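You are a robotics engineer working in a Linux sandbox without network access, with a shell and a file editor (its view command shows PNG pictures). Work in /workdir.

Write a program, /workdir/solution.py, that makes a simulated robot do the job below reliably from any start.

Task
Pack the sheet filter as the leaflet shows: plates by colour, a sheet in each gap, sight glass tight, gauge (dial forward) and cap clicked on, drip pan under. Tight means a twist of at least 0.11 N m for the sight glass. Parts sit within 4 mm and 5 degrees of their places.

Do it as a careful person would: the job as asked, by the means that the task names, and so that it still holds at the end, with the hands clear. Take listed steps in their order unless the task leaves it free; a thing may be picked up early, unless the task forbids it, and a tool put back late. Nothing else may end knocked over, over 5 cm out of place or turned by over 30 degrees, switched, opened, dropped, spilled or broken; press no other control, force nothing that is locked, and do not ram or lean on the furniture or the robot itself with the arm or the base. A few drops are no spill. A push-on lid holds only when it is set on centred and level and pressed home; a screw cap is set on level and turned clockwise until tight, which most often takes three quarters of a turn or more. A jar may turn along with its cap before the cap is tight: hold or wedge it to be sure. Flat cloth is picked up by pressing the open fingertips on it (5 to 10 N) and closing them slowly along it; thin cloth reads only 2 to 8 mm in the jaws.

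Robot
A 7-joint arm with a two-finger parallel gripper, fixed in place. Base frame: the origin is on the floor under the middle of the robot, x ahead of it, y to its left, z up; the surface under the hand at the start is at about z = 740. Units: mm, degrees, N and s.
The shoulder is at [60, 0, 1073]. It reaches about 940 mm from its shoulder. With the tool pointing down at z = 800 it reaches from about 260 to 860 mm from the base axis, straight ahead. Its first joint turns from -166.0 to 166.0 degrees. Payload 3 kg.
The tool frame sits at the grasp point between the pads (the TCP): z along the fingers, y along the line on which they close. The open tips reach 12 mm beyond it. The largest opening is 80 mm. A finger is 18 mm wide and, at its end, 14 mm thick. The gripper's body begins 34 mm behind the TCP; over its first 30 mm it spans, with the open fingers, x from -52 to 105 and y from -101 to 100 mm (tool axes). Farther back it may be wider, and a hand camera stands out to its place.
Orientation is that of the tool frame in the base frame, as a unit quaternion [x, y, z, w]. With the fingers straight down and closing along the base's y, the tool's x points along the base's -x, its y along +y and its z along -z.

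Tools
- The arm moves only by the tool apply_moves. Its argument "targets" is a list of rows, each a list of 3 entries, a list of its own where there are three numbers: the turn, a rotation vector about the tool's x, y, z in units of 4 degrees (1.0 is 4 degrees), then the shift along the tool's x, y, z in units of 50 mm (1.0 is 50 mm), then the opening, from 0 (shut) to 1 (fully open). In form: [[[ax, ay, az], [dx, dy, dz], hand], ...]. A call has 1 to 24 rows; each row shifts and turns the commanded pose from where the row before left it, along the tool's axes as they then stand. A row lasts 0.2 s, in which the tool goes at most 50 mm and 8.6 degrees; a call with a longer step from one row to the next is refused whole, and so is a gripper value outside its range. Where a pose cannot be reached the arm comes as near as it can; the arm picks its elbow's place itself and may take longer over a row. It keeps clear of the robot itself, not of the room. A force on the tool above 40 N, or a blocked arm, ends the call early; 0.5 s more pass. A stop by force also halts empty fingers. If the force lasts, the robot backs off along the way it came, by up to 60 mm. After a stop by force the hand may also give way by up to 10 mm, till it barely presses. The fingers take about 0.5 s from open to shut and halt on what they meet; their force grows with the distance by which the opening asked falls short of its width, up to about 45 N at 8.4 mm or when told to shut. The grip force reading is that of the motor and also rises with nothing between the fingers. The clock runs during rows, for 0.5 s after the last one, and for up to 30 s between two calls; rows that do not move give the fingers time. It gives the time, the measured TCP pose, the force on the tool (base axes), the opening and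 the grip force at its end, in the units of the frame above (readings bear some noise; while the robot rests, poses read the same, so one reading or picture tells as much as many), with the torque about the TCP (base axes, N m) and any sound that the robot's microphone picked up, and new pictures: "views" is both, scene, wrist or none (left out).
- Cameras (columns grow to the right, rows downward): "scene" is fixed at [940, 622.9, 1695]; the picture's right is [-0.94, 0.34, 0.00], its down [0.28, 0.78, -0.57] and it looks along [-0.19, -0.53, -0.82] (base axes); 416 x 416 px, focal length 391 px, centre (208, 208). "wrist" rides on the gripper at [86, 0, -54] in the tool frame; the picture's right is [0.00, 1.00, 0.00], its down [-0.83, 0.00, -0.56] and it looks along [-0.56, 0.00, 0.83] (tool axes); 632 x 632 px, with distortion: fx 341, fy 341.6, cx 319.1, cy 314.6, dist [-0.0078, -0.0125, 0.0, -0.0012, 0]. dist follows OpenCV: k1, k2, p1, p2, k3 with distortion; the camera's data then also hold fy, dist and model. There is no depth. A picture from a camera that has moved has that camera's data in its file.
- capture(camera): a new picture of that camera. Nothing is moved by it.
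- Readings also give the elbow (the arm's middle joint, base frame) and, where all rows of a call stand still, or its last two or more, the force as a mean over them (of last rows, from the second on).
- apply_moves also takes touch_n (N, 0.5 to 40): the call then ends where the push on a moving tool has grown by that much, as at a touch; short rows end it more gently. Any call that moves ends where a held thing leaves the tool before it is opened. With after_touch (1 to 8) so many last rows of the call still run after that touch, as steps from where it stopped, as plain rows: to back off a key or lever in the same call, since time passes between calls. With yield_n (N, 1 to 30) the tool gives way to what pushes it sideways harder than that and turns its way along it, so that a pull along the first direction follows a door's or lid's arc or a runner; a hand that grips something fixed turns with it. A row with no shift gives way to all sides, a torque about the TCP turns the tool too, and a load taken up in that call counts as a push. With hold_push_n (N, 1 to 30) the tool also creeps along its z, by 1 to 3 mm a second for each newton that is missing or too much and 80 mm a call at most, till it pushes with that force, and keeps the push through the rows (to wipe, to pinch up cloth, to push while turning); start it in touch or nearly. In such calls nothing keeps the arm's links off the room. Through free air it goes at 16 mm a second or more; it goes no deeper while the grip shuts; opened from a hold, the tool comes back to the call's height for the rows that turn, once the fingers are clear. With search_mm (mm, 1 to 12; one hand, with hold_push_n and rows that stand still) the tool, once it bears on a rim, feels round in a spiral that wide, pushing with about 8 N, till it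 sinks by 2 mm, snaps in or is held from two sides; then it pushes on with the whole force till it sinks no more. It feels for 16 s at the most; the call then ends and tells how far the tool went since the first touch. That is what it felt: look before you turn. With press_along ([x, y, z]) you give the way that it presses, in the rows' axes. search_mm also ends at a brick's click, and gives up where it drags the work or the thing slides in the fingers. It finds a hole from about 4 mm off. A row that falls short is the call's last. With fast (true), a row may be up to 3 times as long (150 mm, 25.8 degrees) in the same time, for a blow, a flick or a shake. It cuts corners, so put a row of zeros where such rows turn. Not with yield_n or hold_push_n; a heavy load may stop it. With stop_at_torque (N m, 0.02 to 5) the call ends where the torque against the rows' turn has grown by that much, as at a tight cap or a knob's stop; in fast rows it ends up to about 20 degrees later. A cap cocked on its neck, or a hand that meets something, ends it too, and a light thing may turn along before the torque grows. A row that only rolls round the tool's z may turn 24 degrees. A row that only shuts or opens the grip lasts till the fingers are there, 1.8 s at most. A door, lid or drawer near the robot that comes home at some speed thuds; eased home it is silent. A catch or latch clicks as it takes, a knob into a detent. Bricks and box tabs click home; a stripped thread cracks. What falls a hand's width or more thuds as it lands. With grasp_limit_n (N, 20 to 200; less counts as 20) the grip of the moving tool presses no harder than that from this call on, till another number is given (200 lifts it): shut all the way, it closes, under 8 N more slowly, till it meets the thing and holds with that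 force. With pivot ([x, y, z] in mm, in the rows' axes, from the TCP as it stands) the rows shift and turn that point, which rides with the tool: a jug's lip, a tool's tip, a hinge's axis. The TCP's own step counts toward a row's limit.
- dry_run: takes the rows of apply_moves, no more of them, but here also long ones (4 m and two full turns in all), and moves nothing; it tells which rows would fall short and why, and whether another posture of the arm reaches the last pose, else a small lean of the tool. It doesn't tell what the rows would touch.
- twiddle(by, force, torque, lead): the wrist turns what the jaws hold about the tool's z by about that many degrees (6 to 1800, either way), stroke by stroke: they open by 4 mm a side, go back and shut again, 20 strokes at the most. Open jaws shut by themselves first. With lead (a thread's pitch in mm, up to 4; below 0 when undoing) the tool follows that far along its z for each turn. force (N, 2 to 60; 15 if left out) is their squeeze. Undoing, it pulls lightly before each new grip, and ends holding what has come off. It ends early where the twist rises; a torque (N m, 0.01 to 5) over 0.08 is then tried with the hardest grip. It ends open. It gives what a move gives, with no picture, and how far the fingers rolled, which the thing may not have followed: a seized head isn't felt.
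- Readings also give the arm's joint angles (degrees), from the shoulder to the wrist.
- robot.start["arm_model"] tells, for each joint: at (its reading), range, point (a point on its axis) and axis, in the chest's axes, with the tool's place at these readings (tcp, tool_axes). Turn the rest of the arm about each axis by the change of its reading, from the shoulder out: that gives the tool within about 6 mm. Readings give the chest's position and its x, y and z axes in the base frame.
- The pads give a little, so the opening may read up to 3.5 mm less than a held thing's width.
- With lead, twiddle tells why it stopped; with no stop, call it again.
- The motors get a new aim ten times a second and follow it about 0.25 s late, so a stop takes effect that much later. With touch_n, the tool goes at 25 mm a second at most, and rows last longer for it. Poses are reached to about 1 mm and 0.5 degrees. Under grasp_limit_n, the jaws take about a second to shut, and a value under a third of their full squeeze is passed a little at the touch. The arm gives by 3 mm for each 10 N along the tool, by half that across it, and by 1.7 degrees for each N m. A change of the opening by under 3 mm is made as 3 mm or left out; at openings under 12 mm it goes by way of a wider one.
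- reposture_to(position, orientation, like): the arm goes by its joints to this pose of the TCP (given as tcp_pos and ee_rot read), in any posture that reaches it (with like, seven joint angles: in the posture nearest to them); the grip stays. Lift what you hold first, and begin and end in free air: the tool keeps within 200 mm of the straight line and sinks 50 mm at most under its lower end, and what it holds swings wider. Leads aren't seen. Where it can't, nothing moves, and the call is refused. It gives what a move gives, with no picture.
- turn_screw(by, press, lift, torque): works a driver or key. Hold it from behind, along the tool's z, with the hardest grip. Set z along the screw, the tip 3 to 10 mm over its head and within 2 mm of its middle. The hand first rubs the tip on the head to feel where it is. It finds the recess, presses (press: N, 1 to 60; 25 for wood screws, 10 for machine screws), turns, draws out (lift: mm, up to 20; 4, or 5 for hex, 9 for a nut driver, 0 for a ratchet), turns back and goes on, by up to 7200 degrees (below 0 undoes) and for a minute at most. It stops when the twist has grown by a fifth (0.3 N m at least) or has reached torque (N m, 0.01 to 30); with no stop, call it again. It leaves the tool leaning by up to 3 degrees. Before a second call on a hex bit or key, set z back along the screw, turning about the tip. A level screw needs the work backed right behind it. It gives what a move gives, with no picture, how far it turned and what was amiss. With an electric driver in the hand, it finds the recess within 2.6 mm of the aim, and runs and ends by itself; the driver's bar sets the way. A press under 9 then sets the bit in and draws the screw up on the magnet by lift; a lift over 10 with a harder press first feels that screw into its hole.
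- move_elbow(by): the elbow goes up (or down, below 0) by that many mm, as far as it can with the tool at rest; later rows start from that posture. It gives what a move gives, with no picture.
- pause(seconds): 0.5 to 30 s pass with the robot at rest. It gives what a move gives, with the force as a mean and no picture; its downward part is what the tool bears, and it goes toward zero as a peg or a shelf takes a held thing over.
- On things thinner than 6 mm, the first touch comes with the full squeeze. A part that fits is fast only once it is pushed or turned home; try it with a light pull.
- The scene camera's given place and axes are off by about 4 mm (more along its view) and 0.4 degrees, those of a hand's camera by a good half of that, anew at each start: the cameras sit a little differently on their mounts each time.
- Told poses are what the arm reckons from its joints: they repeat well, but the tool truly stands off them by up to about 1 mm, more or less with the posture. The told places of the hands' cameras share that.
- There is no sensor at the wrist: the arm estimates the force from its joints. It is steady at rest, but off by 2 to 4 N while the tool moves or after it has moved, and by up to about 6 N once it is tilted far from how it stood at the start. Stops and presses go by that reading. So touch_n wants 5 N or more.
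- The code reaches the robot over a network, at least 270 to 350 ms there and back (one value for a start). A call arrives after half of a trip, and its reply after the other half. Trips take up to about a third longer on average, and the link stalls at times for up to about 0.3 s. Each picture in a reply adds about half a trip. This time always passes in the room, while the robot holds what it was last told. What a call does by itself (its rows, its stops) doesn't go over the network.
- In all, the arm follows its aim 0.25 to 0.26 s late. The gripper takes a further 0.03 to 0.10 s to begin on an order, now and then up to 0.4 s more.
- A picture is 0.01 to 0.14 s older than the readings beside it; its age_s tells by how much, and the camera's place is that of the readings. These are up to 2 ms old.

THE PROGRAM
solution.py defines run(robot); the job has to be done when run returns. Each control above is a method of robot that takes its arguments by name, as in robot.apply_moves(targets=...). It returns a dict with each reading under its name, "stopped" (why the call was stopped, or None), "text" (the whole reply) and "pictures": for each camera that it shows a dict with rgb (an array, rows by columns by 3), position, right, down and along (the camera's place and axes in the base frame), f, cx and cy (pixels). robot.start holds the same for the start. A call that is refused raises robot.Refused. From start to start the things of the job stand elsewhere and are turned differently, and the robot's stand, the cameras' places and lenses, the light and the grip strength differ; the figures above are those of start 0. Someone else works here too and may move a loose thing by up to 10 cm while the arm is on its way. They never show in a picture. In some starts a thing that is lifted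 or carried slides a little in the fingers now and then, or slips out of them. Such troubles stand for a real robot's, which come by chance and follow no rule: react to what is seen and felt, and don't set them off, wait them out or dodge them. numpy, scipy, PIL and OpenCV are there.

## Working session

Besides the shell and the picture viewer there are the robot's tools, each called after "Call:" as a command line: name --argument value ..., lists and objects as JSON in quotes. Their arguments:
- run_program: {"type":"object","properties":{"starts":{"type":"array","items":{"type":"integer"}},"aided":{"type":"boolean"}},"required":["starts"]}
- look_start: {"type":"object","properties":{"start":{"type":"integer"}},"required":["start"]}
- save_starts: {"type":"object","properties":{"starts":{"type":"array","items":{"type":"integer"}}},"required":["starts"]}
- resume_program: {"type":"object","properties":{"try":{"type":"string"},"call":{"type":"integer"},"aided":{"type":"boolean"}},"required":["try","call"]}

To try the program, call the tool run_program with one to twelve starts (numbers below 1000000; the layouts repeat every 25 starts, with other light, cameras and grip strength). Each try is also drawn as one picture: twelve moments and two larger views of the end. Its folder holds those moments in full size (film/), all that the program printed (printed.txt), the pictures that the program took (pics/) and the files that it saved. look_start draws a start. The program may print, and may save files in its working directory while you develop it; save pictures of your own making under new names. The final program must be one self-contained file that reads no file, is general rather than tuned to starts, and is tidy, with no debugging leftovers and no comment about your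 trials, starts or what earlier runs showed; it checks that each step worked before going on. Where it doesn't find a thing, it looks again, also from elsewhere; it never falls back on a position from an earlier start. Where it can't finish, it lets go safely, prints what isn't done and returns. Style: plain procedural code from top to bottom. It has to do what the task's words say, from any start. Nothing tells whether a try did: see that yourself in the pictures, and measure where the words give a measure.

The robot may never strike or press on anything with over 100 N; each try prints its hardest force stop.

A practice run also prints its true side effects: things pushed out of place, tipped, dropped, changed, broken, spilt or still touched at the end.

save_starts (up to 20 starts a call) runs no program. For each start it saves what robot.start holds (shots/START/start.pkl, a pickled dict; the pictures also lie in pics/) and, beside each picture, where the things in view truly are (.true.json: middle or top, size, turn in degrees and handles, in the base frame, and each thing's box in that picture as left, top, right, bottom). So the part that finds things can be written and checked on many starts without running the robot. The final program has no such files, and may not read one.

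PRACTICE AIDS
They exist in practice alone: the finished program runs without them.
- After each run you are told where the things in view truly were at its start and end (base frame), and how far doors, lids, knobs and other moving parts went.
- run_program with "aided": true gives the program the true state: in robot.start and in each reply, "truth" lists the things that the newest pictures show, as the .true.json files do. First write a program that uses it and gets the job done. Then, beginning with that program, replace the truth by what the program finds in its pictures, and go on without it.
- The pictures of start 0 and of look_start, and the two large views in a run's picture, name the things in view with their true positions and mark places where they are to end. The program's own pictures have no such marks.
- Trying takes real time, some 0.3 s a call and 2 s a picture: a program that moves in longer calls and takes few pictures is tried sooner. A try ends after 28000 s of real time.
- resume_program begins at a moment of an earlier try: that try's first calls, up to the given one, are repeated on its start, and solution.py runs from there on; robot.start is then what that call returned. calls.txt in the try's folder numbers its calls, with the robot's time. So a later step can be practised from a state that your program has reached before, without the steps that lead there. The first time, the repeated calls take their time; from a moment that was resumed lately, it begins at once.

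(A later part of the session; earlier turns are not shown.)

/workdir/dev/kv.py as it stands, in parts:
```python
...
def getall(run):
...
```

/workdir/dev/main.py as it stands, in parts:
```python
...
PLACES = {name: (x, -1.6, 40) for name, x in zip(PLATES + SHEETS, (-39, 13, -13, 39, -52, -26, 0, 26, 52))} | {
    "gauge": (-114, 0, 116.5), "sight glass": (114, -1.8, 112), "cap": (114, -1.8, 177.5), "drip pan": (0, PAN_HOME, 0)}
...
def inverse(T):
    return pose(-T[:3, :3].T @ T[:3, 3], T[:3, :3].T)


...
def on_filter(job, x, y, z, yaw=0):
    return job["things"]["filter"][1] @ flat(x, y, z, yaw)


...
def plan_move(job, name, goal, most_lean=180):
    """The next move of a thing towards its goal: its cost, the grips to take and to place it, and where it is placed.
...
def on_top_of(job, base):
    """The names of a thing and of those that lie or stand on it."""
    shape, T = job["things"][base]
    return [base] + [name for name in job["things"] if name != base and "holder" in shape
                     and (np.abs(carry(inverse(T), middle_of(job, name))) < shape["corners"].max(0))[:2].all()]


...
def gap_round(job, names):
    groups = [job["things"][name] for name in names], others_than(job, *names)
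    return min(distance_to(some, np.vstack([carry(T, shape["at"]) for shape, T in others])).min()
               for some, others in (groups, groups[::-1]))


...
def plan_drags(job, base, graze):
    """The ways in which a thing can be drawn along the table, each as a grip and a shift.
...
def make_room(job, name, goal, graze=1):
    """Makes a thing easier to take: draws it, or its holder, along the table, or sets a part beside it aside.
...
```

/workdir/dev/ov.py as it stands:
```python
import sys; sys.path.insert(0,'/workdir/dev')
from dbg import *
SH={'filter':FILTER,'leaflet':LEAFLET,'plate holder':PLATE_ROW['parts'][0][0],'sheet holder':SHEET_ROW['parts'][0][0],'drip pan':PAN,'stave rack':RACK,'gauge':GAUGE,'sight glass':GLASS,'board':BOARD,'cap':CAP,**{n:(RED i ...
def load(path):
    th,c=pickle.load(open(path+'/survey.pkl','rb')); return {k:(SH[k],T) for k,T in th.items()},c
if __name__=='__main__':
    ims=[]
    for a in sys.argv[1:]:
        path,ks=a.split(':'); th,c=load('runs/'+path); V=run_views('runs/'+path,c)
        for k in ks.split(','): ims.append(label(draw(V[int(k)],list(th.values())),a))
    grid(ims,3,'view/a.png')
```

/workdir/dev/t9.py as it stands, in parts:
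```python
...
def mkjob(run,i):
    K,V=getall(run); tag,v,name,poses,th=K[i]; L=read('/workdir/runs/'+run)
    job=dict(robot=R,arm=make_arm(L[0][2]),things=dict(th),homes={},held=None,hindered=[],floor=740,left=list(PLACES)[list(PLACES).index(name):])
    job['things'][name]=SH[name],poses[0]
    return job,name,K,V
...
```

```bash
cd /workdir; cat dev/kv.py; grep -n "def gap_round" -A22 solution.py; grep -n "def openness" -A22 solution.py; grep -n "def plan_drags" -A45 solution.py; grep -n "def ease_of" -A22 solution.py; grep -n "def drag" -A40 solution.py; sed -n 205,290p runs/069_start132/calls.txt | tr '\n' ';'
```

```text
"""kv.py run [idx,...]: list or draw kept fits"""
import sys; sys.path.insert(0,'/workdir/dev')
from ov import *
def kept(path):
    out=[]
    with open(path+'/kept.pkl','rb') as f:
        while True:
            try: out.append(pickle.load(f))
            except EOFError: return out
def getall(run):
    path='/workdir/runs/'+run; th,c=load(path); V=run_views(path,c); L=read(path)
    # call number ignoring refusals
    n=0; num={}
    for i,(nm,k,r) in enumerate(L):
        if i and not isinstance(r,str): n+=1
        num[i]=n
    for v in V: v['n']=num[v['call']]
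    K=kept(path)
    return [(tag,max((v for v in V if v['n']<=n),key=lambda v:v['n']),name,poses,{k:(SH[k],T) for k,T in t.items()}) for tag,n,name,poses,t in K],V
if __name__=='__main__':
    K,V=getall(sys.argv[1])
    if len(sys.argv)==2: print(' | '.join(f"{i}:{k[0][0]} {k[2].replace(' plate','').replace('sheet ','s')} [{k[1]['n']}]" for i,k in enumerate(K)))
    else:
        ims=[label(draw(K[i][1],[(SH[K[i][2]],K[i][3][0])]),f"{i} {K[i][0]} {K[i][2]}") for i in map(int,sys.argv[2].split(','))]
        grid(ims,min(3,len(ims)),'/workdir/view/a.png')
1250:def gap_round(job, names):
1251-    groups = [job["things"][name] for name in names], others_than(job, *names)
1252-    return min(distance_to(some, np.vstack([carry(T, shape["at"]) for shape, T in others])).min()
1253-               for some, others in (groups, groups[::-1]))
1254-
1255-
1256-def pad_grips(job, name):
1257-    """Ways to press the nearly shut fingers on a thing from above."""
1258-    shape, T = job["things"][name]
1259-    pads = carry(T, np.reshape(shape.get("pads", []), (-1, 3)))
1260-    if shape is not PAN:
1261-        pads = pads[distance_to([(shape, T)], pads + 3 * Z) > 2]
1262-    grips = [make_grip(pad + tip_depth(lean) * Z, turn(Z, yaw_of(T)) @ way, lean, 0, PAD_OPENING, 70 + 0.6 * lean)
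1263-             for pad in pads for way in ways_round(15) for lean in (0, 4, 8, 15, 30, 45)]
1264-    return [grip | dict(pose=inverse(T) @ grip["pose"]) for grip in grips]
1265-
1266-
1267-def plan_drags(job, base, graze):
1268-    """The ways in which a thing can be drawn along the table, each as a grip and a shift.
1269-
1270-    It may come nearer to the others than it is by graze. A holder stays within 40 mm of where it was found."""
1271-    names, grips, ways = on_top_of(job, base), pad_grips(job, base), []
1272-    if not grips:
1229:def openness(job, name):
1230-    """How clear of the others a thing lies, how much room the hand has over it, and how well it is within reach."""
1231-    shape, T = job["things"][name]
1232-    reach = np.linalg.norm((middle_of(job, name) - job["arm"]["point"][0])[:2])
1233-    overhead = distance_to(others_than(job, name), carry(raised(T, 60), shape["at"])).mean()
1234-    return min(gap_round(job, [name]), 20) + 0.3 * overhead - 0.1 * abs(reach - 480)
1235-
1236-
1237-def on_top_of(job, base):
1238-    """The names of a thing and of those that lie or stand on it."""
1239-    shape, T = job["things"][base]
1240-    return [base] + [name for name in job["things"] if name != base and "holder" in shape
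1241-                     and (np.abs(carry(inverse(T), middle_of(job, name))) < shape["corners"].max(0))[:2].all()]
1242-
1243-
1244-def shifted(job, names, shift):
1245-    """The job as it would be with some things shifted."""
1246-    return job | dict(things={name: (shape, pose(shift * (name in names)) @ T)
1247-                              for name, (shape, T) in job["things"].items()})
1248-
1249-
1250-def gap_round(job, names):
1251-    groups = [job["things"][name] for name in names], others_than(job, *names)
1267:def plan_drags(job, base, graze):
1268-    """The ways in which a thing can be drawn along the table, each as a grip and a shift.
1269-
1270-    It may come nearer to the others than it is by graze. A holder stays within 40 mm of where it was found."""
1271-    names, grips, ways = on_top_of(job, base), pad_grips(job, base), []
1272-    if not grips:
1273-        return ways
1274-    shape, T = job["things"][base]
1275-    home = job["homes"].setdefault(base, T) if "holder" in shape else T
1276-    tools, gap = T @ np.array([grip["pose"] for grip in grips]), min(5, gap_round(job, names)) - graze
1277-    first = rate_paths(job, np.stack([drawn_back(tools), tools], 1), PAD_OPENING, (base,))[:, -1]
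1278-    first += [grip["cost"] for grip in grips]
1279-    some = np.flatnonzero(np.isfinite(first))
1280-    for step in [length * way for length in (40, 20) for way in ways_round(30)] if len(some) else ():
1281-        shift = (home - T)[:3, 3] * (1, 1, 0) + step
1282-        if all(gap_round(shifted(job, names, share * shift), names) > gap for share in (0.3, 0.6, 1)):
1283-            ends = pose(shift) @ tools[some]
1284-            paths = np.stack([pose(shift / 2) @ tools[some], ends, drawn_back(ends)], 1)
1285-            cost = first[some] + rate_paths(job, paths, PAD_OPENING, names)[:, -1]
1286-            if np.isfinite(cost.min()):
1287-                ways.append((grips[some[cost.argmin()]], shift))
1288-    return ways
1289-
1290-
1291-# ---------------------------------------------------------------- taking and placing
1292-
1293-def confirm(job, name, views, play, least, doubts=()):
1294-    """Whether the pictures show a thing about where it is thought to be, or off that by one of the doubts.
1295-    If so, its pose is brought up to date."""
1296-    (shape, T), others = job["things"][name], others_than(job, name)
1297-    seen, share = max((refine(views, shape, T @ doubt, others, play, (10, 7, 4, 3, 2))
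1298-                       for doubt in (pose(), *doubts)), key=lambda found: found[1])
1299-    if share < least or name in PLATES and share < 0.75 and colour_share(views, shape, seen, others) < 0.3:
1300-        return False
1301-    job["things"][name] = shape, seen
1302-    return True
1303-
1304-
1305-def find_dial(job, views):
1306-    """Turns the gauge's model round if the pictures show the dark back where the dial should be."""
1307-    T, evidence = job["things"]["gauge"][1], 0
1308-    for view in views:
1309-        prepare(view, [])
1310-        facing = unit(view["eye"][:3, 3] - carry(T, 52 * Z)) @ T[:3, 1]
1311-        face = carry(T @ flat(0, 11 * np.sign(facing), 52), rod(12, 0 * Y, 0.1 * Y))
1312-        column, row = np.round(project(view, face[in_sight(view, face, others_than(job, "gauge"))])).astype(int).T
1222:def ease_of(job, name, wanted):
1223-    """How many ways there are to take a thing. The wanted ones count most, and those that lack some room a little."""
1224-    shape, T = job["things"][name]
1225-    return sum(weight * (20 if family in wanted else 1) for need, weight in ((2, 1), (-8, 0.2), (-25, 0.04))
1226-               for family in rate_grips(job, name, T, shape["grips"], need=need))
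1227-
1228-
1229-def openness(job, name):
1230-    """How clear of the others a thing lies, how much room the hand has over it, and how well it is within reach."""
1231-    shape, T = job["things"][name]
1232-    reach = np.linalg.norm((middle_of(job, name) - job["arm"]["point"][0])[:2])
1233-    overhead = distance_to(others_than(job, name), carry(raised(T, 60), shape["at"])).mean()
1234-    return min(gap_round(job, [name]), 20) + 0.3 * overhead - 0.1 * abs(reach - 480)
1235-
1236-
1237-def on_top_of(job, base):
1238-    """The names of a thing and of those that lie or stand on it."""
1239-    shape, T = job["things"][base]
1240-    return [base] + [name for name in job["things"] if name != base and "holder" in shape
1241-                     and (np.abs(carry(inverse(T), middle_of(job, name))) < shape["corners"].max(0))[:2].all()]
1242-
1243-
1244-def shifted(job, names, shift):
1521:def drag(job, name, grip, shift):
1522-    """Presses the fingers on a thing and draws it, with whatever lies on it, along the table."""
1523-    names, tool = on_top_of(job, name), job["things"][name][1] @ grip["pose"]
1524-    set_opening(job, grip["opening"])
1525-    travel(job, way_out(job, tool, 50, grip["aside"]))
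1526-    come_in(job, name, raised(tool, 3), grip["aside"])
1527-    push = dict(press_along=(-tool[2, :3]).tolist())
1528-    send(job, rest_rows(job, 6), hold_push_n=8, **push)
1529-    start = job["aim"] = tool_pose(job)
1530-    slide(job, pose(shift) @ start, 4, hold_push_n=8, **push)
1531-    send(job, rest_rows(job, 5), hold_push_n=1, **push)
1532-    job["aim"] = tool_pose(job)
1533-    job["things"] = shifted(job, names, (job["aim"] - start)[:3, 3] * (1, 1, 0))["things"]
1534-    slide(job, raised(job["aim"], 3))
1535-    go_out(job, grip["aside"])
1536-
1537-
1538-def set_aside(job, other, name, wanted, ease):
1539-    """Sets another part down where it leaves a thing as easy to take as is hoped for."""
1540-    locate(job, other)
1541-    shape, T = job["things"][other]
1542-    here = rate_grips(job, other, T, shape["grips"])
1543-    ways = [(*link(here, rate_grips(job, other, stand, shape["grips"], need=2)), stand)
1544-            for stand in free_stands(job, other)]
1545-    for _, take, place, stand in sorted(ways, key=lambda way: way[0]):
1546-        if take and ease_of(job | dict(things=job["things"] | {other: (shape, stand)}), name, wanted) >= ease:
1547-            return move(job, other, take, place, stand)
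1548-    raise Trouble(f"the {other} can't be set aside")
1549-
1550-
1551-def make_room(job, name, goal, graze=1):
1552-    """Makes a thing easier to take: draws it, or its holder, along the table, or sets a part beside it aside.
1553-    If none of that promises a hold, draws it towards open table, or at last lets it graze what it lies against."""
1554-    wanted = rate_grips(job, name, goal, job["things"][name][0]["grips"], True)
1555-    options = [(ease_of(shifted(job, on_top_of(job, base), shift), name, wanted), drag, base, grip, shift)
1556-               for base in job["things"] if name in on_top_of(job, base)
1557-               for grip, shift in plan_drags(job, base, graze)]
1558-    for other in [other for other in job["left"][-3:] if other != name and other in job["things"]]:
1559-        without = job | dict(things={key: thing for key, thing in job["things"].items() if key != other})
1560-        hope = 0.7 * ease_of(without, name, wanted)
1561-        options.append((hope, set_aside, other, name, wanted, hope))
205 434.0 s apply_moves;206 435.4 s apply_moves;207 437.1 s apply_moves;208 438.8 s apply_moves;209 444.4 s reposture_to;210 444.7 s capture;211 447.4 s reposture_to;212 447.8 s capture;213 449.8 s apply_moves;214 453.2 s reposture_to;215 453.5 s capture;216 458.0 s reposture_to;217 458.3 s capture;218 459.8 s apply_moves;219 463.7 s reposture_to;220 464.0 s capture;221 467.8 s reposture_to;222 468.2 s capture;223 480.3 s apply_moves;224 483.6 s reposture_to;225 484.7 s apply_moves;226 486.9 s apply_moves;227 489.0 s apply_moves;228 491.9 s apply_moves;229 493.7 s apply_moves;230 494.7 s apply_moves;231 496.3 s apply_moves;232 497.9 s apply_moves;233 503.4 s reposture_to;234 503.6 s capture;235 506.7 s reposture_to;236 507.0 s capture;237 509.2 s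 reposture_to;238 509.5 s capture;239 515.6 s reposture_to;240 515.9 s capture;241 519.8 s reposture_to;242 520.1 s capture;243 542.0 s apply_moves;244 545.6 s reposture_to;245 546.9 s apply_moves;246 548.9 s apply_moves;247 550.9 s apply_moves;248 552.9 s apply_moves;249 554.7 s apply_moves;250 555.7 s apply_moves;251 557.4 s apply_moves;252 559.1 s apply_moves;253 565.5 s reposture_to;254 565.9 s capture;255 569.7 s reposture_to;256 570.0 s capture;257 602.3 s apply_moves;258 603.5 s apply_moves;259 607.2 s reposture_to;260 607.6 s capture;261 611.4 s reposture_to;262 611.8 s capture;263 644.0 s apply_moves;264 645.2 s apply_moves;265 648.9 s reposture_to;266 649.3 s capture;267 653.2 s reposture_to;268 653.5 s capture;269 685.9 s apply_moves;270 687.2 s apply_moves;271 690.9 s reposture_to;272 691.2 s capture;273 695.0 s reposture_to;274 695.4 s capture;275 727.6 s apply_moves;276 728.8 s apply_moves;277 732.5 s reposture_to;278 732.8 s capture;279 736.6 s reposture_to;280 736.9 s capture;281 769.3 s apply_moves;282 770.6 s apply_moves;283 774.3 s reposture_to;284 774.6 s capture;285 778.5 s reposture_to;286 778.8 s capture;287 811.0 s apply_moves;288 812.2 s apply_moves;289 816.0 s reposture_to;290 816.4 s capture;
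```

```bash
cd /workdir; diff <(cat dev/src_v3/*.py) <(cat dev/src/*.py) | head -300
```

```text
209,212c209,212
<     grips += [make_grip((0, 0, 106.3 + tip_depth(lean)), way, lean, 29, 16, 60)
<               for way in (Y, -Y) for lean in range(-30, 31, 10)]
<     grips += [make_grip(116 * Z, way, side * lean, 29, 16, 100, back=8)
<               for way in (Y, -Y) for side in (-1, 1) for lean in (45, 60, 68, 90, 120)]
---
>     grips += [make_grip((x, 0, 106.3 + tip_depth(lean)), way, lean, 29, 16, 60 + 5 * abs(x))
>               for x in (0, -7, 7) for way in (Y, -Y) for lean in range(-30, 31, 10)]
>     grips += [make_grip(max(117.5, 106 + abs(lean) / 7.5) * Z, way, lean, 29, 16, 100, back=8) for way in (Y, -Y)
>               for lean in (-105, -90, -80, -68, -60, -45, 45, 60, 68, 80, 90, 105, 120)]
214c214
<               for y in (-71.5, 71.5) for way in (Z, -Z) for side in (-1, 1) for lean in (-15, 0, 15)]
---
>               for y in (-72.5, 72.5) for way in (Z, -Z) for side in (-1, 1) for lean in (-15, 0, 15)]
215a216,217
>     shape["doubts"] = [pose(shift * axis) for axis in (X, Y, Z) for shift in (-8, 8)]
>     shape["doubts"] += [pose(z * Z, turn(Y, degrees)) @ pose(-z * Z) for z in (0, 116) for degrees in (-9, 9)]
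1123c1125,1126
<     """An added cost for tool poses like those on the way to which the hand has met something."""
---
>     """An added cost for tool poses like those on the way to which the hand has met something. After three such
>     meetings a pose is ruled out."""
1125c1128,1129
<     return sum(150 * (np.abs((tools - tool) @ np.transpose(body)).max((1, 2)) < 25) for tool in job["hindered"])
---
>     count = sum(np.abs((tools - tool) @ np.transpose(body)).max((1, 2)) < 25 for tool in job["hindered"])
>     return np.where(count < 3, 150 * count, np.inf)
1129c1133,1135
<     """For each family of grips that the arm can make on a thing at a pose: the least cost, and the grip."""
---
>     """For each family of grips that the arm can make on a thing at a pose: the least cost, and the grip.
> 
>     Where a plate leans on another, the fingers must not shut on both tabs."""
1140a1147,1148
>         if name in PLATES and opening > 40:
>             some = some[np.isfinite(rate_paths(job, paths[some, :1], 22, (name,), need)[:, 0])]
1226c1234,1235
<     """How clear of the others a thing lies, and how well within the arm's reach."""
---
>     """How clear of the others a thing lies, how much room the hand has over it, and how well it is within reach."""
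>     shape, T = job["things"][name]
1228c1237,1238
<     return min(gap_round(job, [name]), 20) - 0.1 * abs(reach - 480)
---
>     overhead = distance_to(others_than(job, name), carry(raised(T, 60), shape["at"])).mean()
>     return min(gap_round(job, [name]), 20) + 0.3 * overhead - 0.1 * abs(reach - 480)
1245,1246c1255,1257
<     points = np.vstack([carry(T, shape["at"]) for shape, T in map(job["things"].get, names)])
<     return distance_to(others_than(job, *names), points).min()
---
>     groups = [job["things"][name] for name in names], others_than(job, *names)
>     return min(distance_to(some, np.vstack([carry(T, shape["at"]) for shape, T in others])).min()
>                for some, others in (groups, groups[::-1]))
1294c1305
<     if share < least or name in PLATES and colour_share(views, shape, seen, others) < 0.3:
---
>     if share < least or name in PLATES and share < 0.75 and colour_share(views, shape, seen, others) < 0.3:
1336c1347,1349
<     """Looks at a thing from two sides. If it isn't where it was, searches for it and looks at it again."""
---
>     """Looks at a thing from two sides. If it isn't where it was, searches for it and looks at it again.
> 
>     A plate that has fallen may have knocked the plates that still wait in the holder."""
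1338c1351
<     shape = job["things"][name][0]
---
>     shape, least = job["things"][name][0], 0.65 if name in PLATES else 0.55
1344c1357
<         if confirm(job, name, views, shape["play"], 0.55, shape["doubts"]) or searched:
---
>         if confirm(job, name, views, shape["play"], least, shape["doubts"]) or searched:
1346a1360,1361
>         for other in PLATES[PLATES.index(name) + 1:] if name in PLATES else ():
>             confirm(job, other, views, shape["play"], least, shape["doubts"])
1375c1390,1391
<     if not confirm(job, name, [take_picture(job)], (3, 3, 0, 0, 0, 3), 0.4):
---
>     fallen = name in PLATES and angle_between(job["things"][name][1][:3, 2], Z) > 5
>     if not confirm(job, name, [take_picture(job)], (3, 3, 3 * fallen, 0, 0, 3), 0.4):
1602c1618
<     for _ in range(10):
---
>     for _ in range(12):
```

```bash
cd /workdir; python3 dev/kv.py 063_start1207 | tr '|' '\n' | grep -n -i "gauge\|board\|holder" | head; cat > dev/t10.py <<'E'
from t9 import *
run='063_start1207'
K,V=getall(run)
idx=[i for i,k in enumerate(K) if k[2]=='gauge']
print(idx)
i=idx[0]
job,name,K,V=mkjob(run,i)
F=inverse(on_filter(job,0,0,0))[:3,:3]
main.drag=lambda job,name,grip,shift: print('drag',name,(F@shift).round(),'base',shift.round())
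main.set_aside=lambda job,other,*a: print('set aside',other)
goal=on_filter(job,*PLACES[name]); t0=time.time()
print('cost',plan_move(job,name,goal,180)[0])
for base in job['things']:
    if name in on_top_of(job,base):
        print(base,on_top_of(job,base),'gap',gap_round(job,on_top_of(job,base)))
        print([(F@s).round()[:2].tolist() for g,s in plan_drags(job,base,1)])
make_room(job,name,goal); print(time.time()-t0)
E
cd dev; timeout 200 python3 t10.py
```

```text
29: 28:c gauge [222] 
30: 29:c gauge [236] 
31: 30:c gauge [242] 
32: 31:c gauge [245] 
33: 32:h gauge [252] 
34: 33:c gauge [266] 
35: 34:c gauge [269] 
36: 35:h gauge [273] 
37: 36:h gauge [275] 
38: 37:c gauge [283] 
[28, 29, 30, 31, 32, 33, 34, 35, 36, 37]
plan gauge: direct inf best inf of 1 here 0 there 306
cost inf
gauge ['gauge'] gap -7.140706618367176
[]
board ['board', 'gauge', 'sight glass', 'cap'] gap 24.622294176511964
[[28.0, -28.0], [39.0, 10.0], [28.0, 28.0], [10.0, 39.0], [-10.0, 39.0], [-28.0, -28.0], [-10.0, -39.0], [10.0, -39.0], [14.0, -14.0], [19.0, -5.0], [19.0, 5.0], [14.0, 14.0], [5.0, 19.0], [-5.0, 19.0], [-14.0, 14.0], [-19.0, 5.0], [-19.0, -5.0], [-14.0, -14.0], [-5.0, -19.0], [5.0, -19.0]]
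drag board [-10.  39.   0.] base [-35.  20.   0.]
10.14543628692627
```

View /workdir/runs/069_start136/film.png

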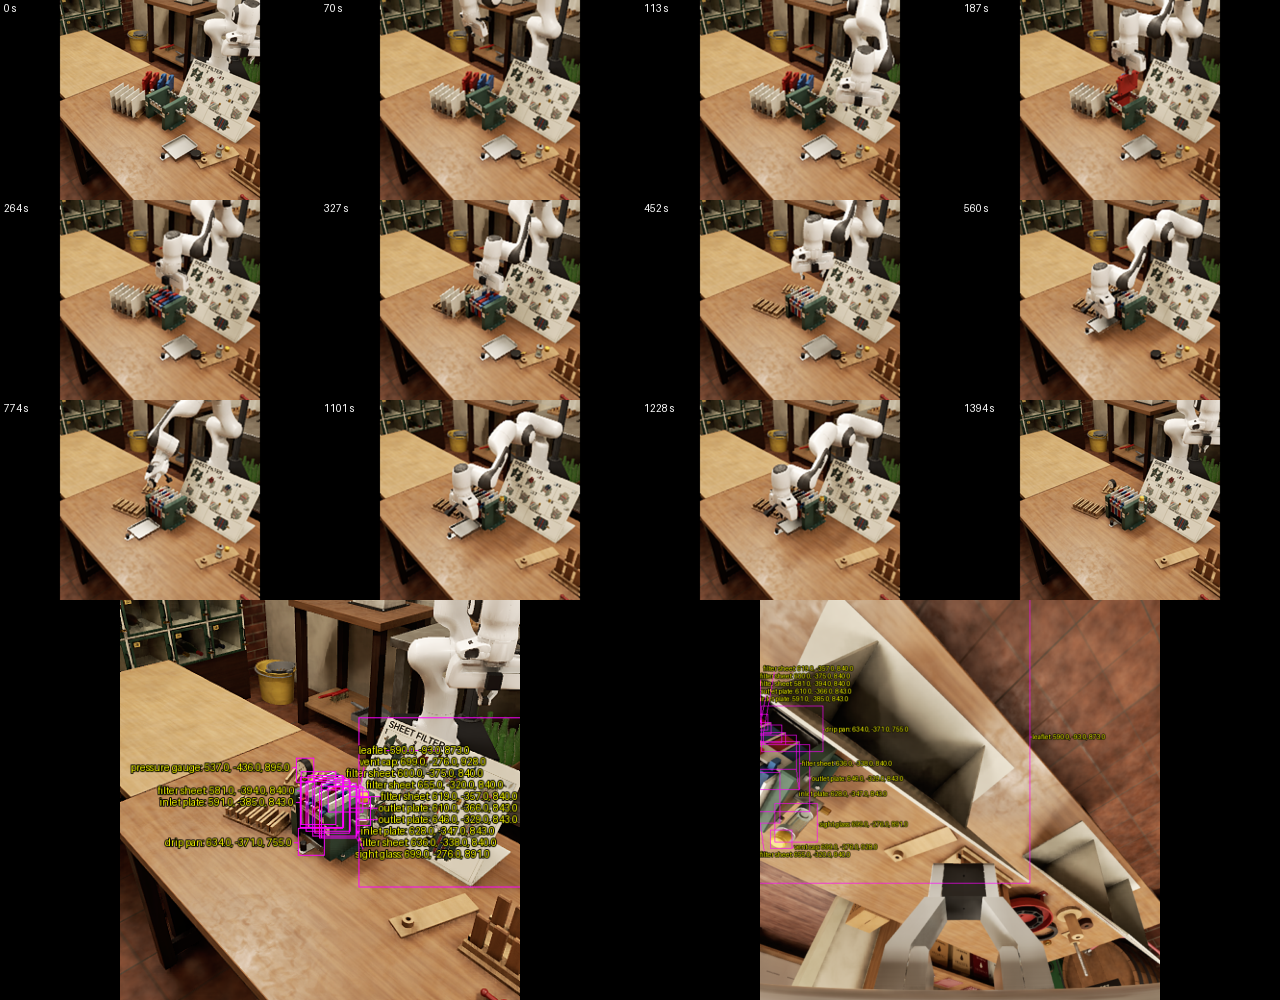

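```bash
cd /workdir; ls runs/069_start132/pics | grep png | tr '\n' ' ' | cut -c1-1500; echo; python3 - <<'E'
import re,glob,os
from PIL import Image, ImageDraw
calls=[l.split() for l in open('runs/069_start132/calls.txt')]
caps=[int(c[0]) for c in calls if c[-1]=='capture']
pics=sorted(glob.glob('runs/069_start132/pics/*wrist.png'))
print(len(caps),len(pics),caps)
off=len(pics)-len(caps)
sel=[c for c in caps if 209<c<258]
W=420
im=Image.new('RGB',(W*4,W*((len(sel)+3)//4)))
for k,c in enumerate(sel):
    p=Image.open(pics[caps.index(c)+off]).convert('RGB').resize((W,W))
    ImageDraw.Draw(p).text((5,5),f"call {c} {os.path.basename(pics[caps.index(c)+off])}",fill=(255,255,0))
    im.paste(p,(W*(k%4),W*(k//4)))
im.save('view/s132.png')
E
```

```text
000_scene.png 000_wrist.png 002_wrist.png 005_wrist.png 007_wrist.png 010_wrist.png 012_wrist.png 015_wrist.png 018_wrist.png 020_wrist.png 023_wrist.png 025_wrist.png 029_wrist.png 032_wrist.png 035_wrist.png 037_wrist.png 040_wrist.png 042_wrist.png 045_wrist.png 047_wrist.png 051_wrist.png 058_wrist.png 066_wrist.png 069_wrist.png 078_wrist.png 086_wrist.png 089_wrist.png 097_wrist.png 105_wrist.png 108_wrist.png 116_wrist.png 124_wrist.png 127_wrist.png 135_wrist.png 145_wrist.png 147_wrist.png 151_wrist.png 159_wrist.png 169_wrist.png 171_wrist.png 174_wrist.png 183_wrist.png 193_wrist.png 195_wrist.png 198_wrist.png 207_wrist.png 217_wrist.png 219_wrist.png 222_wrist.png 231_wrist.png 241_wrist.png 243_wrist.png 246_wrist.png 248_wrist.png 251_wrist.png 254_wrist.png 267_wrist.png 269_wrist.png 271_wrist.png 273_wrist.png 276_wrist.png 289_wrist.png 291_wrist.png 296_wrist.png 298_wrist.png 303_wrist.png 305_wrist.png 310_wrist.png 312_wrist.png 317_wrist.png 319_wrist.png 324_wrist.png 326_wrist.png 331_wrist.png 333_wrist.png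 338_wrist.png 340_wrist.png 345_wrist.png 347_wrist.png 351_wrist.png 353_wrist.png 358_wrist.png 360_wrist.png 364_wrist.png 366_wrist.png 368_wrist.png 370_wrist.png 372_wrist.png 375_wrist.png 377_wrist.png 382_wrist.png 384_wrist.png 388_wrist.png 390_wrist.png 395_wrist.png 397_wrist.png 401_wrist.png 403_wrist.png 408_wrist.png 410_wrist.png 414_wrist.png 416_wrist.png 421_wrist.png 423_wrist.png 427_wrist.png 429_wrist.png 434_wrist.png 43

112 113 [2, 4, 6, 8, 10, 12, 14, 16, 18, 20, 22, 24, 26, 28, 30, 32, 34, 36, 39, 45, 52, 55, 62, 69, 72, 79, 86, 89, 96, 103, 106, 113, 122, 124, 127, 135, 144, 146, 149, 157, 166, 168, 171, 179, 188, 190, 193, 201, 210, 212, 215, 217, 220, 222, 234, 236, 238, 240, 242, 254, 256, 260, 262, 266, 268, 272, 274, 278, 280, 284, 286, 290, 292, 296, 298, 302, 304, 308, 310, 314, 316, 320, 322, 324, 326, 328, 331, 333, 337, 339, 343, 345, 349, 351, 355, 357, 361, 363, 367, 369, 373, 375, 379, 381, 385, 387, 391, 393, 397, 399, 403, 405]
```

View /workdir/view/s132.png

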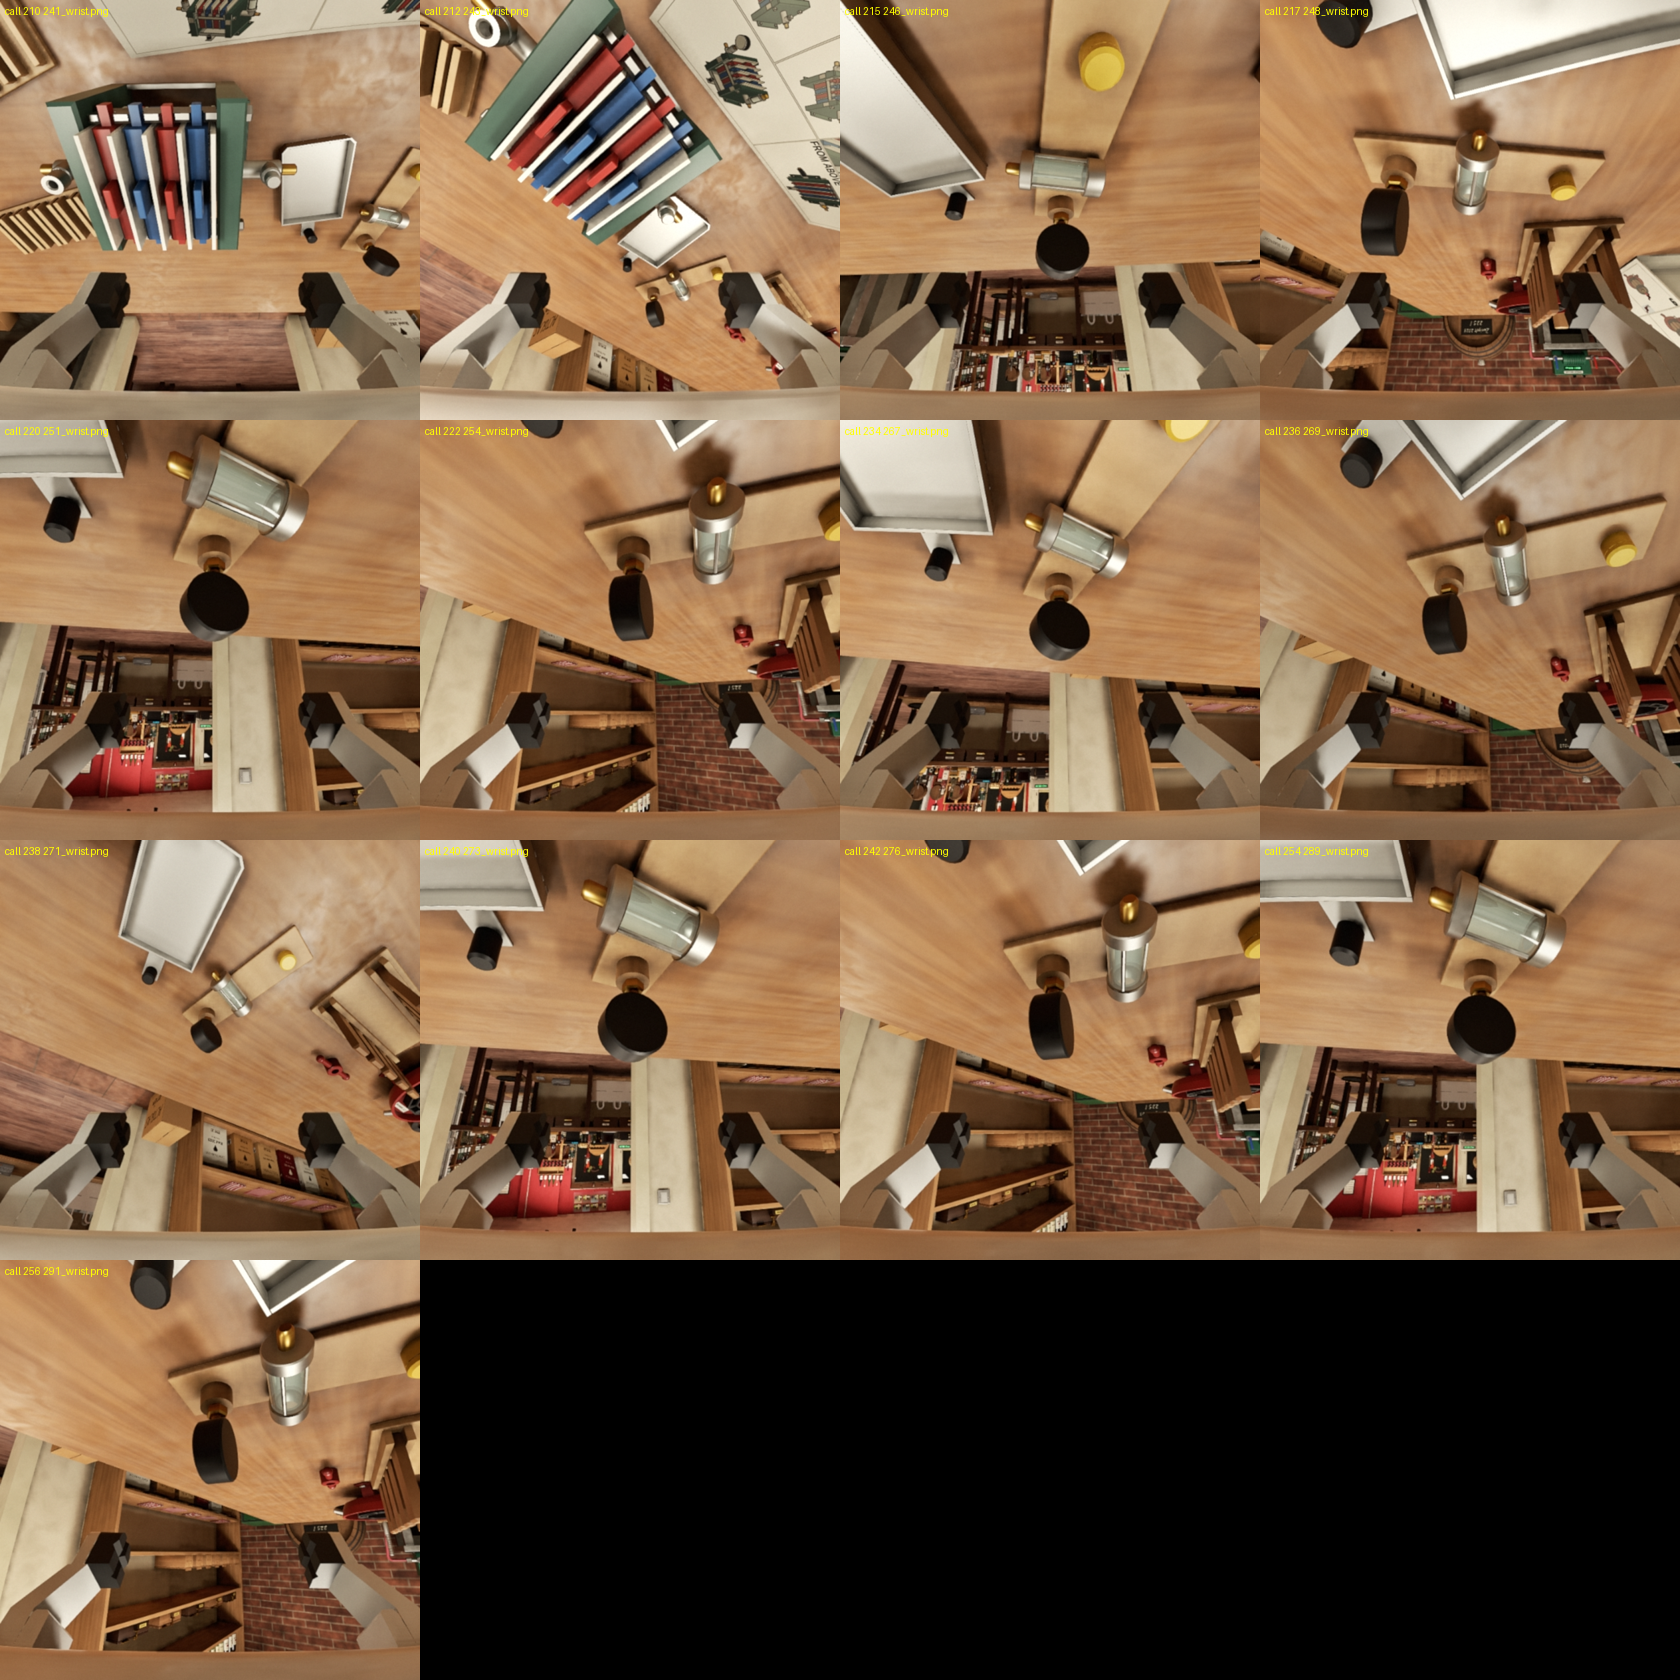

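```bash
cd /workdir; python3 - <<'E'
import glob,os,re
from collections import defaultdict
by=defaultdict(list)
for d in sorted(glob.glob('runs/0[56]*_start*')):
    m=re.match(r'runs/(\d+)_start(\d+)',d)
    if not os.path.exists(d+'/calls.txt'): continue
    n=len(open(d+'/calls.txt').readlines())
    if int(m[1])>=55 and n>250: by[int(m[2])%25].append((m[1],m[2],n))
for s in range(130,140): print(s,[f"{a}/{b}:{n}" for a,b,n in by[s%25]])
code={'capture':'c','reposture_to':'R','apply_moves':'a','twiddle':'T','pause':'p','dry_run':'d','move_elbow':'e'}
for s in range(130,140):
    print(s,''.join(code.get(l.split()[-1],'?') for l in open(f'runs/069_start{s}/calls.txt')).replace('Rc','.'))
E
```

```text
130 ['056/105:540', '057/105:398', '061/1180:358', '062/1205:359', '065/1230:526', '069/130:365']
131 ['056/106:380', '061/1181:350', '063/1206:352', '069/131:355']
132 ['056/107:467', '061/1182:442', '063/1207:454', '065/1232:538', '069/132:406']
133 ['056/108:421', '061/1183:422', '063/1208:429', '069/133:421']
134 ['056/109:410', '065/1234:368', '069/134:421']
135 ['057/1160:363', '058/110:358', '069/135:361']
136 ['057/1161:697', '058/111:654', '069/136:617']
137 ['057/1162:370', '058/112:371', '065/1237:382', '069/137:375']
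138 ['057/1163:411', '058/113:403', '062/1213:410', '069/138:442']
139 ['057/1164:440', '058/114:435', '069/139:445']
130 ..................a.aaaa.aaaaaaca.aaaaR.aaaaaaca.aaaaR.aaaaaaca.aaaaR.aaaaaacaR.aaaaRR.aaaaaaa..a.aaaaRR.aaaaaaa..a.aaaaR.aaaaaaa..a.aaaaR.aaaaaaa..a.aaaaRR.aaaaaaa..a..a..a.aaaaR.aaaaaaaaaaacaR..a.aaaa.aaaTTTaaacaR.RR...R.aR.aaaa.aaaaaaaaca..a.aaaaRR.aaaaaaca.aaaaaaaaaca.aaaaaaaaaaaca.aaaaaacR
131 ..................a.aaaa.aaaaaaca.aaaaR.aaaaaaca.aaaaR.aaaaaaca.aaaaR.aaaaaaca.aaaaRR.aaaaaaa..a.aaaaRR.aaaaaaa..a.aaaaRR.aaaaaaa..a.aaaaRR.aaaaaaa..a.aaaaRR.aaaaaaa..a..a..a.aaaaR.aaaaaaaaaca..a.aaaa.aaaTTTaaaca.RR.aR.aaaaR.aaaaaaaaca.....a.aaaaRR.aaaaaaca.aaaaaaaaaaaca.aaaaaaaaaaacRR
132 ..................a.aaaa.aaaaaaca.aaaaR.aaaaaaca.aaaaR.aaaaaaca.aaaaR.aaaaaaca.aaaaR.aaaaaaa..a.aaaaRR.aaaaaaa..a.aaaaRR.aaaaaaa..a.aaaaRR.aaaaaaa..a.aaaaRR.aaaaaaa..a..a..aRaaaaaaaa.....aRaaaaaaaa..aa..aa..aa..aa..aa..aa..aa..aa..aa..aa..aa.....a..aa..aa..aa..aa..aa..aa..aa..aa..aa..aa..aa..aa..R
133 ..................a.aaaa.aaaaaaca.aaaaR.aaaaaaca.aaaaR.aaaaaaca.aaaaR.aaaaaaca.aaaaR.aaaaaaa..a.aaaaRR.aaaaaaa..a.aaaaRR.aaaaaaa..a.aaaaRR.aaaaaaa..a.aaaaRR.aaaaaaa..aRaaaaaRR..a..a.aaaaRR.aaaaaaaR..a.aaacacaaaaaaaca..a.aaaaR.aaaaaaa.....a.aaaaRRRR.aaaaaaa..a.aaaaRR.aaaTTTaaacaR.R.aR.aaaa.aaaaaaaaca..aR.aaaaRR.aaaaaacaRaaaaaaaaaaca.aaaaaacR
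134 ..................a.aaaa.aaaaaaca.aaaaR.aaaaaaca.aaaaR.aaaaaaca.aaaaR.aaaaaacaR.aaaaRR.aaaaaaa..a.aaaaRR.aaaaaaa..a.aaaaRR.aaaaaaa..a.aaaaRR.aaaaaaa..a.aaaaRR.aaaaaaa..a..aR.aaaaRRRRR.aaaaaacaRR..a..a.aaaaRR.aaaaaaaR..a.aaacacaaaaaaacaR..a.aaaa.aaaaaaa..a.aaaaR.aaaaaTTTaaacaR.....a.aaaa.aaaaaaaaca..a.aaaaaaaaaaaca.aaaaaaaaaaaca.aaaaaacRRRRR
135 ..................a.aaaa.aaaaaaca.aaaaR.aaaaaacaR.aaaaR.aaaaaaca.aaaaR.aaaaaacaR.aaaaR.aaaaaaa..a.aaaaRR.aaaaaaa..a.aaaaRR.aaaaaaa..a.aaaaRR.aaaaaaa..a.aaaaRR.aaaaaaa..a..a..a.aaaaRR.aaaaaaaaaaaacaR..a.aaaa.aaaTTTaaacaR.RR.a.aaaa.aaaaaaaaca..a.aaaaRR.aaaaaaca.aaaaaaaaaca.aaaaaaaaaaaca.aaaaaacR
136 ..................a.aaaa.aaaaaaca.aaaaR.aaaaaaca.aaaaR.aaaaaacaRRRR.aaaaR.aaaaaaca.aaaaR.aaaaaaa..a.aaaaRR.aaaaaaa..a.aaaaRR.aaaaaaa..a.aaaaRR.aaaaaaa..a.aaaaRR.aaaaaaa..a..a.aaaaR.aaaaaaa..a.aaaaRR.aaaaaaa..a.aaaaRR.aaaaaacaRR..a..aRRaaaaaaaa..aRaaaaaaaaR.....a.aaaaRR.aaaaaaa.R.a.aaaaRR.aaaaaaaR..a.aaacacaaaaaaaca..a.aaaaRR.aaaaaaaR.RR.a.aaaaRR.aaaTTTaaacaR..a.aaaaRR.aaaaaaaaca..aRRaaaaaaaaacaRaaaaaaaaacaRaaaaaaaaacaRaaaaaaaaacaRaaaaaaaaacaRaaaaaaaaacaRaaaaaaaaacaRaaaaaaaaacaRaaaaaaaaaca.aaaaaaca.aaaaaaca.aaaaaacRRR
137 ..................a.aaaa.aaaaaaca.aaaaR.aaaaaaca.aaaaR.aaaaaaca.aaaaR.aaaaaaca.aaaaR.aaaaaaa..a.aaaaRR.aaaaaaa..a.aaaaRR.aaaaaaa..a.aaaaRR.aaaaaaa..a.aaaaRR.aaaaaaa..a..a..a.aaaaRR.aaaaaaa..a.aaacacaaaaaaaca..a.aaaa.aaaTTTaaacaR..a.aaaa.aaaaaaaaca..aRR.aaaaRRRR.aaaaaaca.aaaaaaaaaaacaRaaaaaaaaaca.aaaaaacRR
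138 ..................a.aaaa.aaaaaaca.aaaaR.aaaaaaca.aaaaR.aaaaaaca.aaaaR.aaaaaaca.aaaaR.aaaaaacaaaaaacaaaaaaa..a.aaaaR.aaaaaaa..a.aaaaRR.aaaaaaa..a.aaaaRR.aaaaaaa..a.aaaaRR.aaaaaaa..a..a..a.aaaaRR.aaaaaaaaca..a.aaaaRR.aaaaaaa..a.aaaaRR.aaaaaaa..a.aaaaRR.aaaTTTaaacaR.RR.a.aaaa.aaaaaaaaaaca..aRR.aa.....aR.aaaaRRRR.aaaaaaca.aaaaaaaaaaaca.aaaaaaaaaaaca.aaaaaaaaaaacR
139 .....................a.aaaa.aaaaaaca.aaaaR.aaaaaaca.aaaaR.aaaaaaca.aaaaR.aaaaaaca.aaaaR.aaaaaaa..a.aaaaR.aaaaaaa..a.aaaaRR.aaaaaaa..a.aaaaR.aaaaaaa..a.aaaaR.aaaaaaa..a..a..a..a.aaaaRR.aaaaaaaR..a.aaaaRRR.aaaaaaa..a.aaaaRR.aaaaaaaRR..a.aaacacaaaaaaaca..a.aaaaRR.aaaTTTaaaca.RR.a.aaaa.aaaaaaaaca..a.aa.....a.aaaaRR.aaaaaaca.aaaaaaaaaca.aaaaaaaaaaaca.aaaaaacR
```

```bash
cd /workdir; grep -n "def slot_in" -A42 solution.py; python3 - <<'E'
import re,glob,os
from PIL import Image, ImageDraw
def sheet(s,lo,hi):
    calls=[l.split() for l in open(f'runs/069_start{s}/calls.txt')]
    caps=[int(c[0]) for c in calls if c[-1]=='capture']
    pics=sorted(glob.glob(f'runs/069_start{s}/pics/*wrist.png'))
    off=len(pics)-len(caps); out=[]
    for c in caps:
        if lo<=c<=hi:
            p=Image.open(pics[caps.index(c)+off]).convert('RGB').resize((400,400))
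            ImageDraw.Draw(p).text((5,5),f"{s} call {c}",fill=(255,255,0)); out.append(p)
    return out
ims=sheet(138,104,142)
W=400
im=Image.new('RGB',(W*4,W*((len(ims)+3)//4)))
for k,p in enumerate(ims): im.paste(p,(W*(k%4),W*(k//4)))
im.save('view/s138.png')
E
```

```text
1627:def slot_in(job, goal):
1628-    """Lowers a plate into its slot, or a sheet into its gap."""
1629-    held, nudges = job["held"], ((0, 0), (0.9, 0), (-0.9, 0), (0, 2), (0, -2))
1630-    if held["shape"] is SHEET:
1631-        set_down(job, goal, nudges, ledge=TABLE + 146.5)
1632-        held["pose"] = inverse(tool_pose(job)) @ goal
1633-    else:
1634-        set_down(job, goal, nudges, 5)
1635-
1636-
1637-def press(job, rows, force, **options):
1638-    """Pushes the held thing straight down with a steady force."""
1639-    send(job, rest_rows(job, rows), hold_push_n=force, press_along=(-job["aim"][2, :3]).tolist(), **options)
1640-    job["aim"] = tool_pose(job)
1641-    check_hold(job)
1642-
1643-
1644-def height_over(job, goal):
1645-    return (tool_pose(job) @ job["held"]["pose"])[2, 3] - goal[2, 3]
1646-
1647-
1648-def seat(job, goal):
1649-    """Lowers the held thing onto its stud or into its socket, and feels round for that if it comes down on the rim."""
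1650-    for x, y in NUDGES:
1651-        look_in_hand(job)
1652-        if height_over(job, goal) > 10:
1653-            slide(job, carrying(job, goal @ flat(x, y, 0), job["held"]["shape"]["lift"]))
1654-            slide(job, carrying(job, goal @ flat(x, y, 0), 18), 15)
1655-        feel_to(job, raised(job["aim"], min(0, 3 - height_over(job, goal))), 7)
1656-        if height_over(job, goal) > 8:
1657-            press(job, 12, 9, search_mm=4)
1658-        if height_over(job, goal) < 8:
1659-            return
1660-        slide(job, raised(job["aim"], 30), 15)
1661-    raise Trouble(f"the {job['held']['name']} doesn't find its seat")
1662-
1663-
1664-def click_on(job, goal):
1665-    """Presses the held thing home till it clicks, or till it holds against a light pull."""
1666-    for _ in range(3):
1667-        job["clicked"] = False
1668-        seat(job, goal)
1669-        for force in (14, 22, 30):
```

View /workdir/view/s138.png

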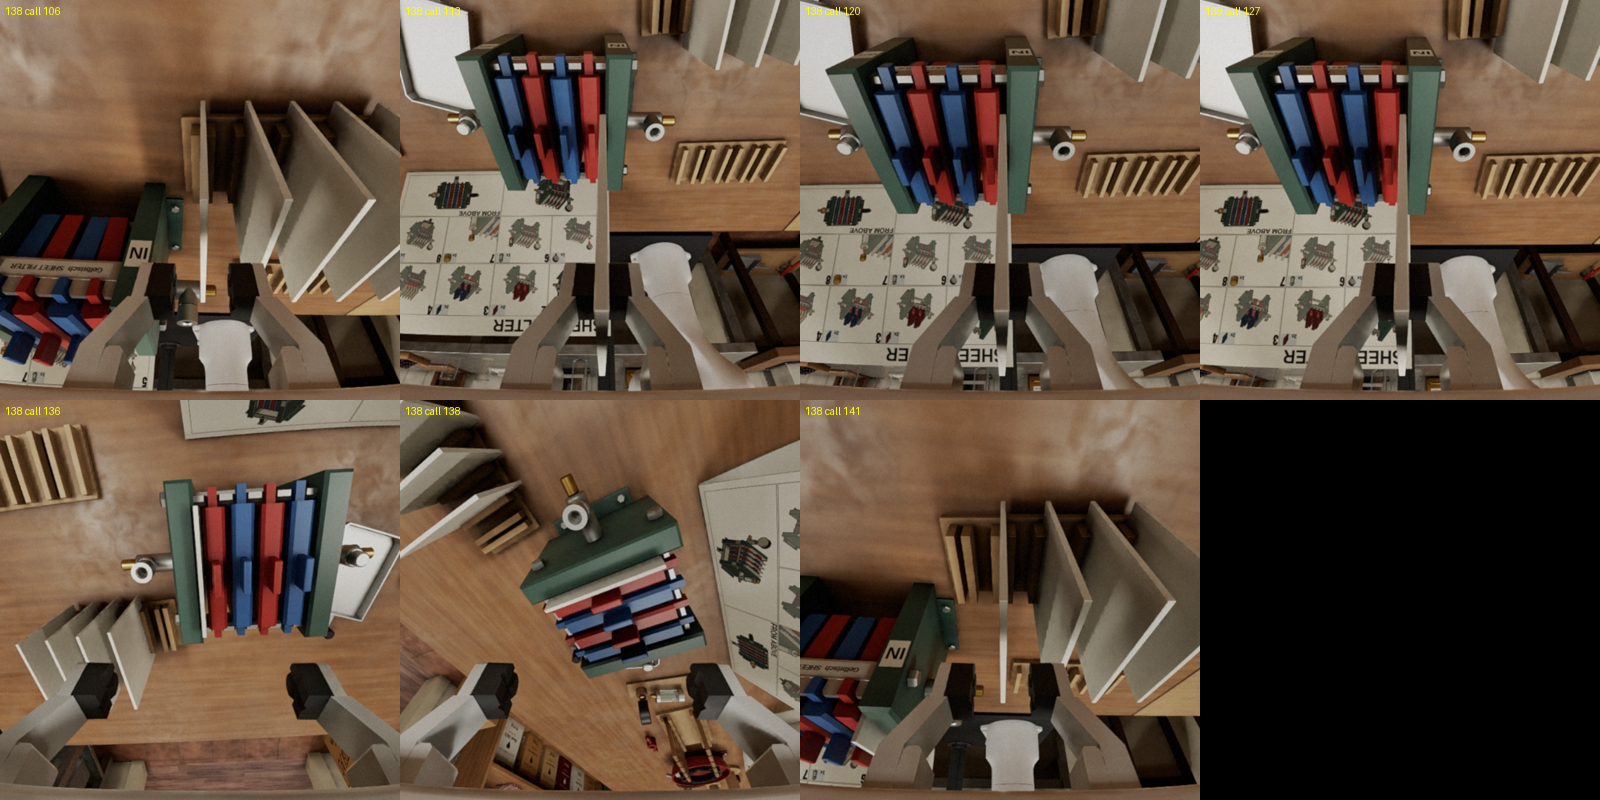

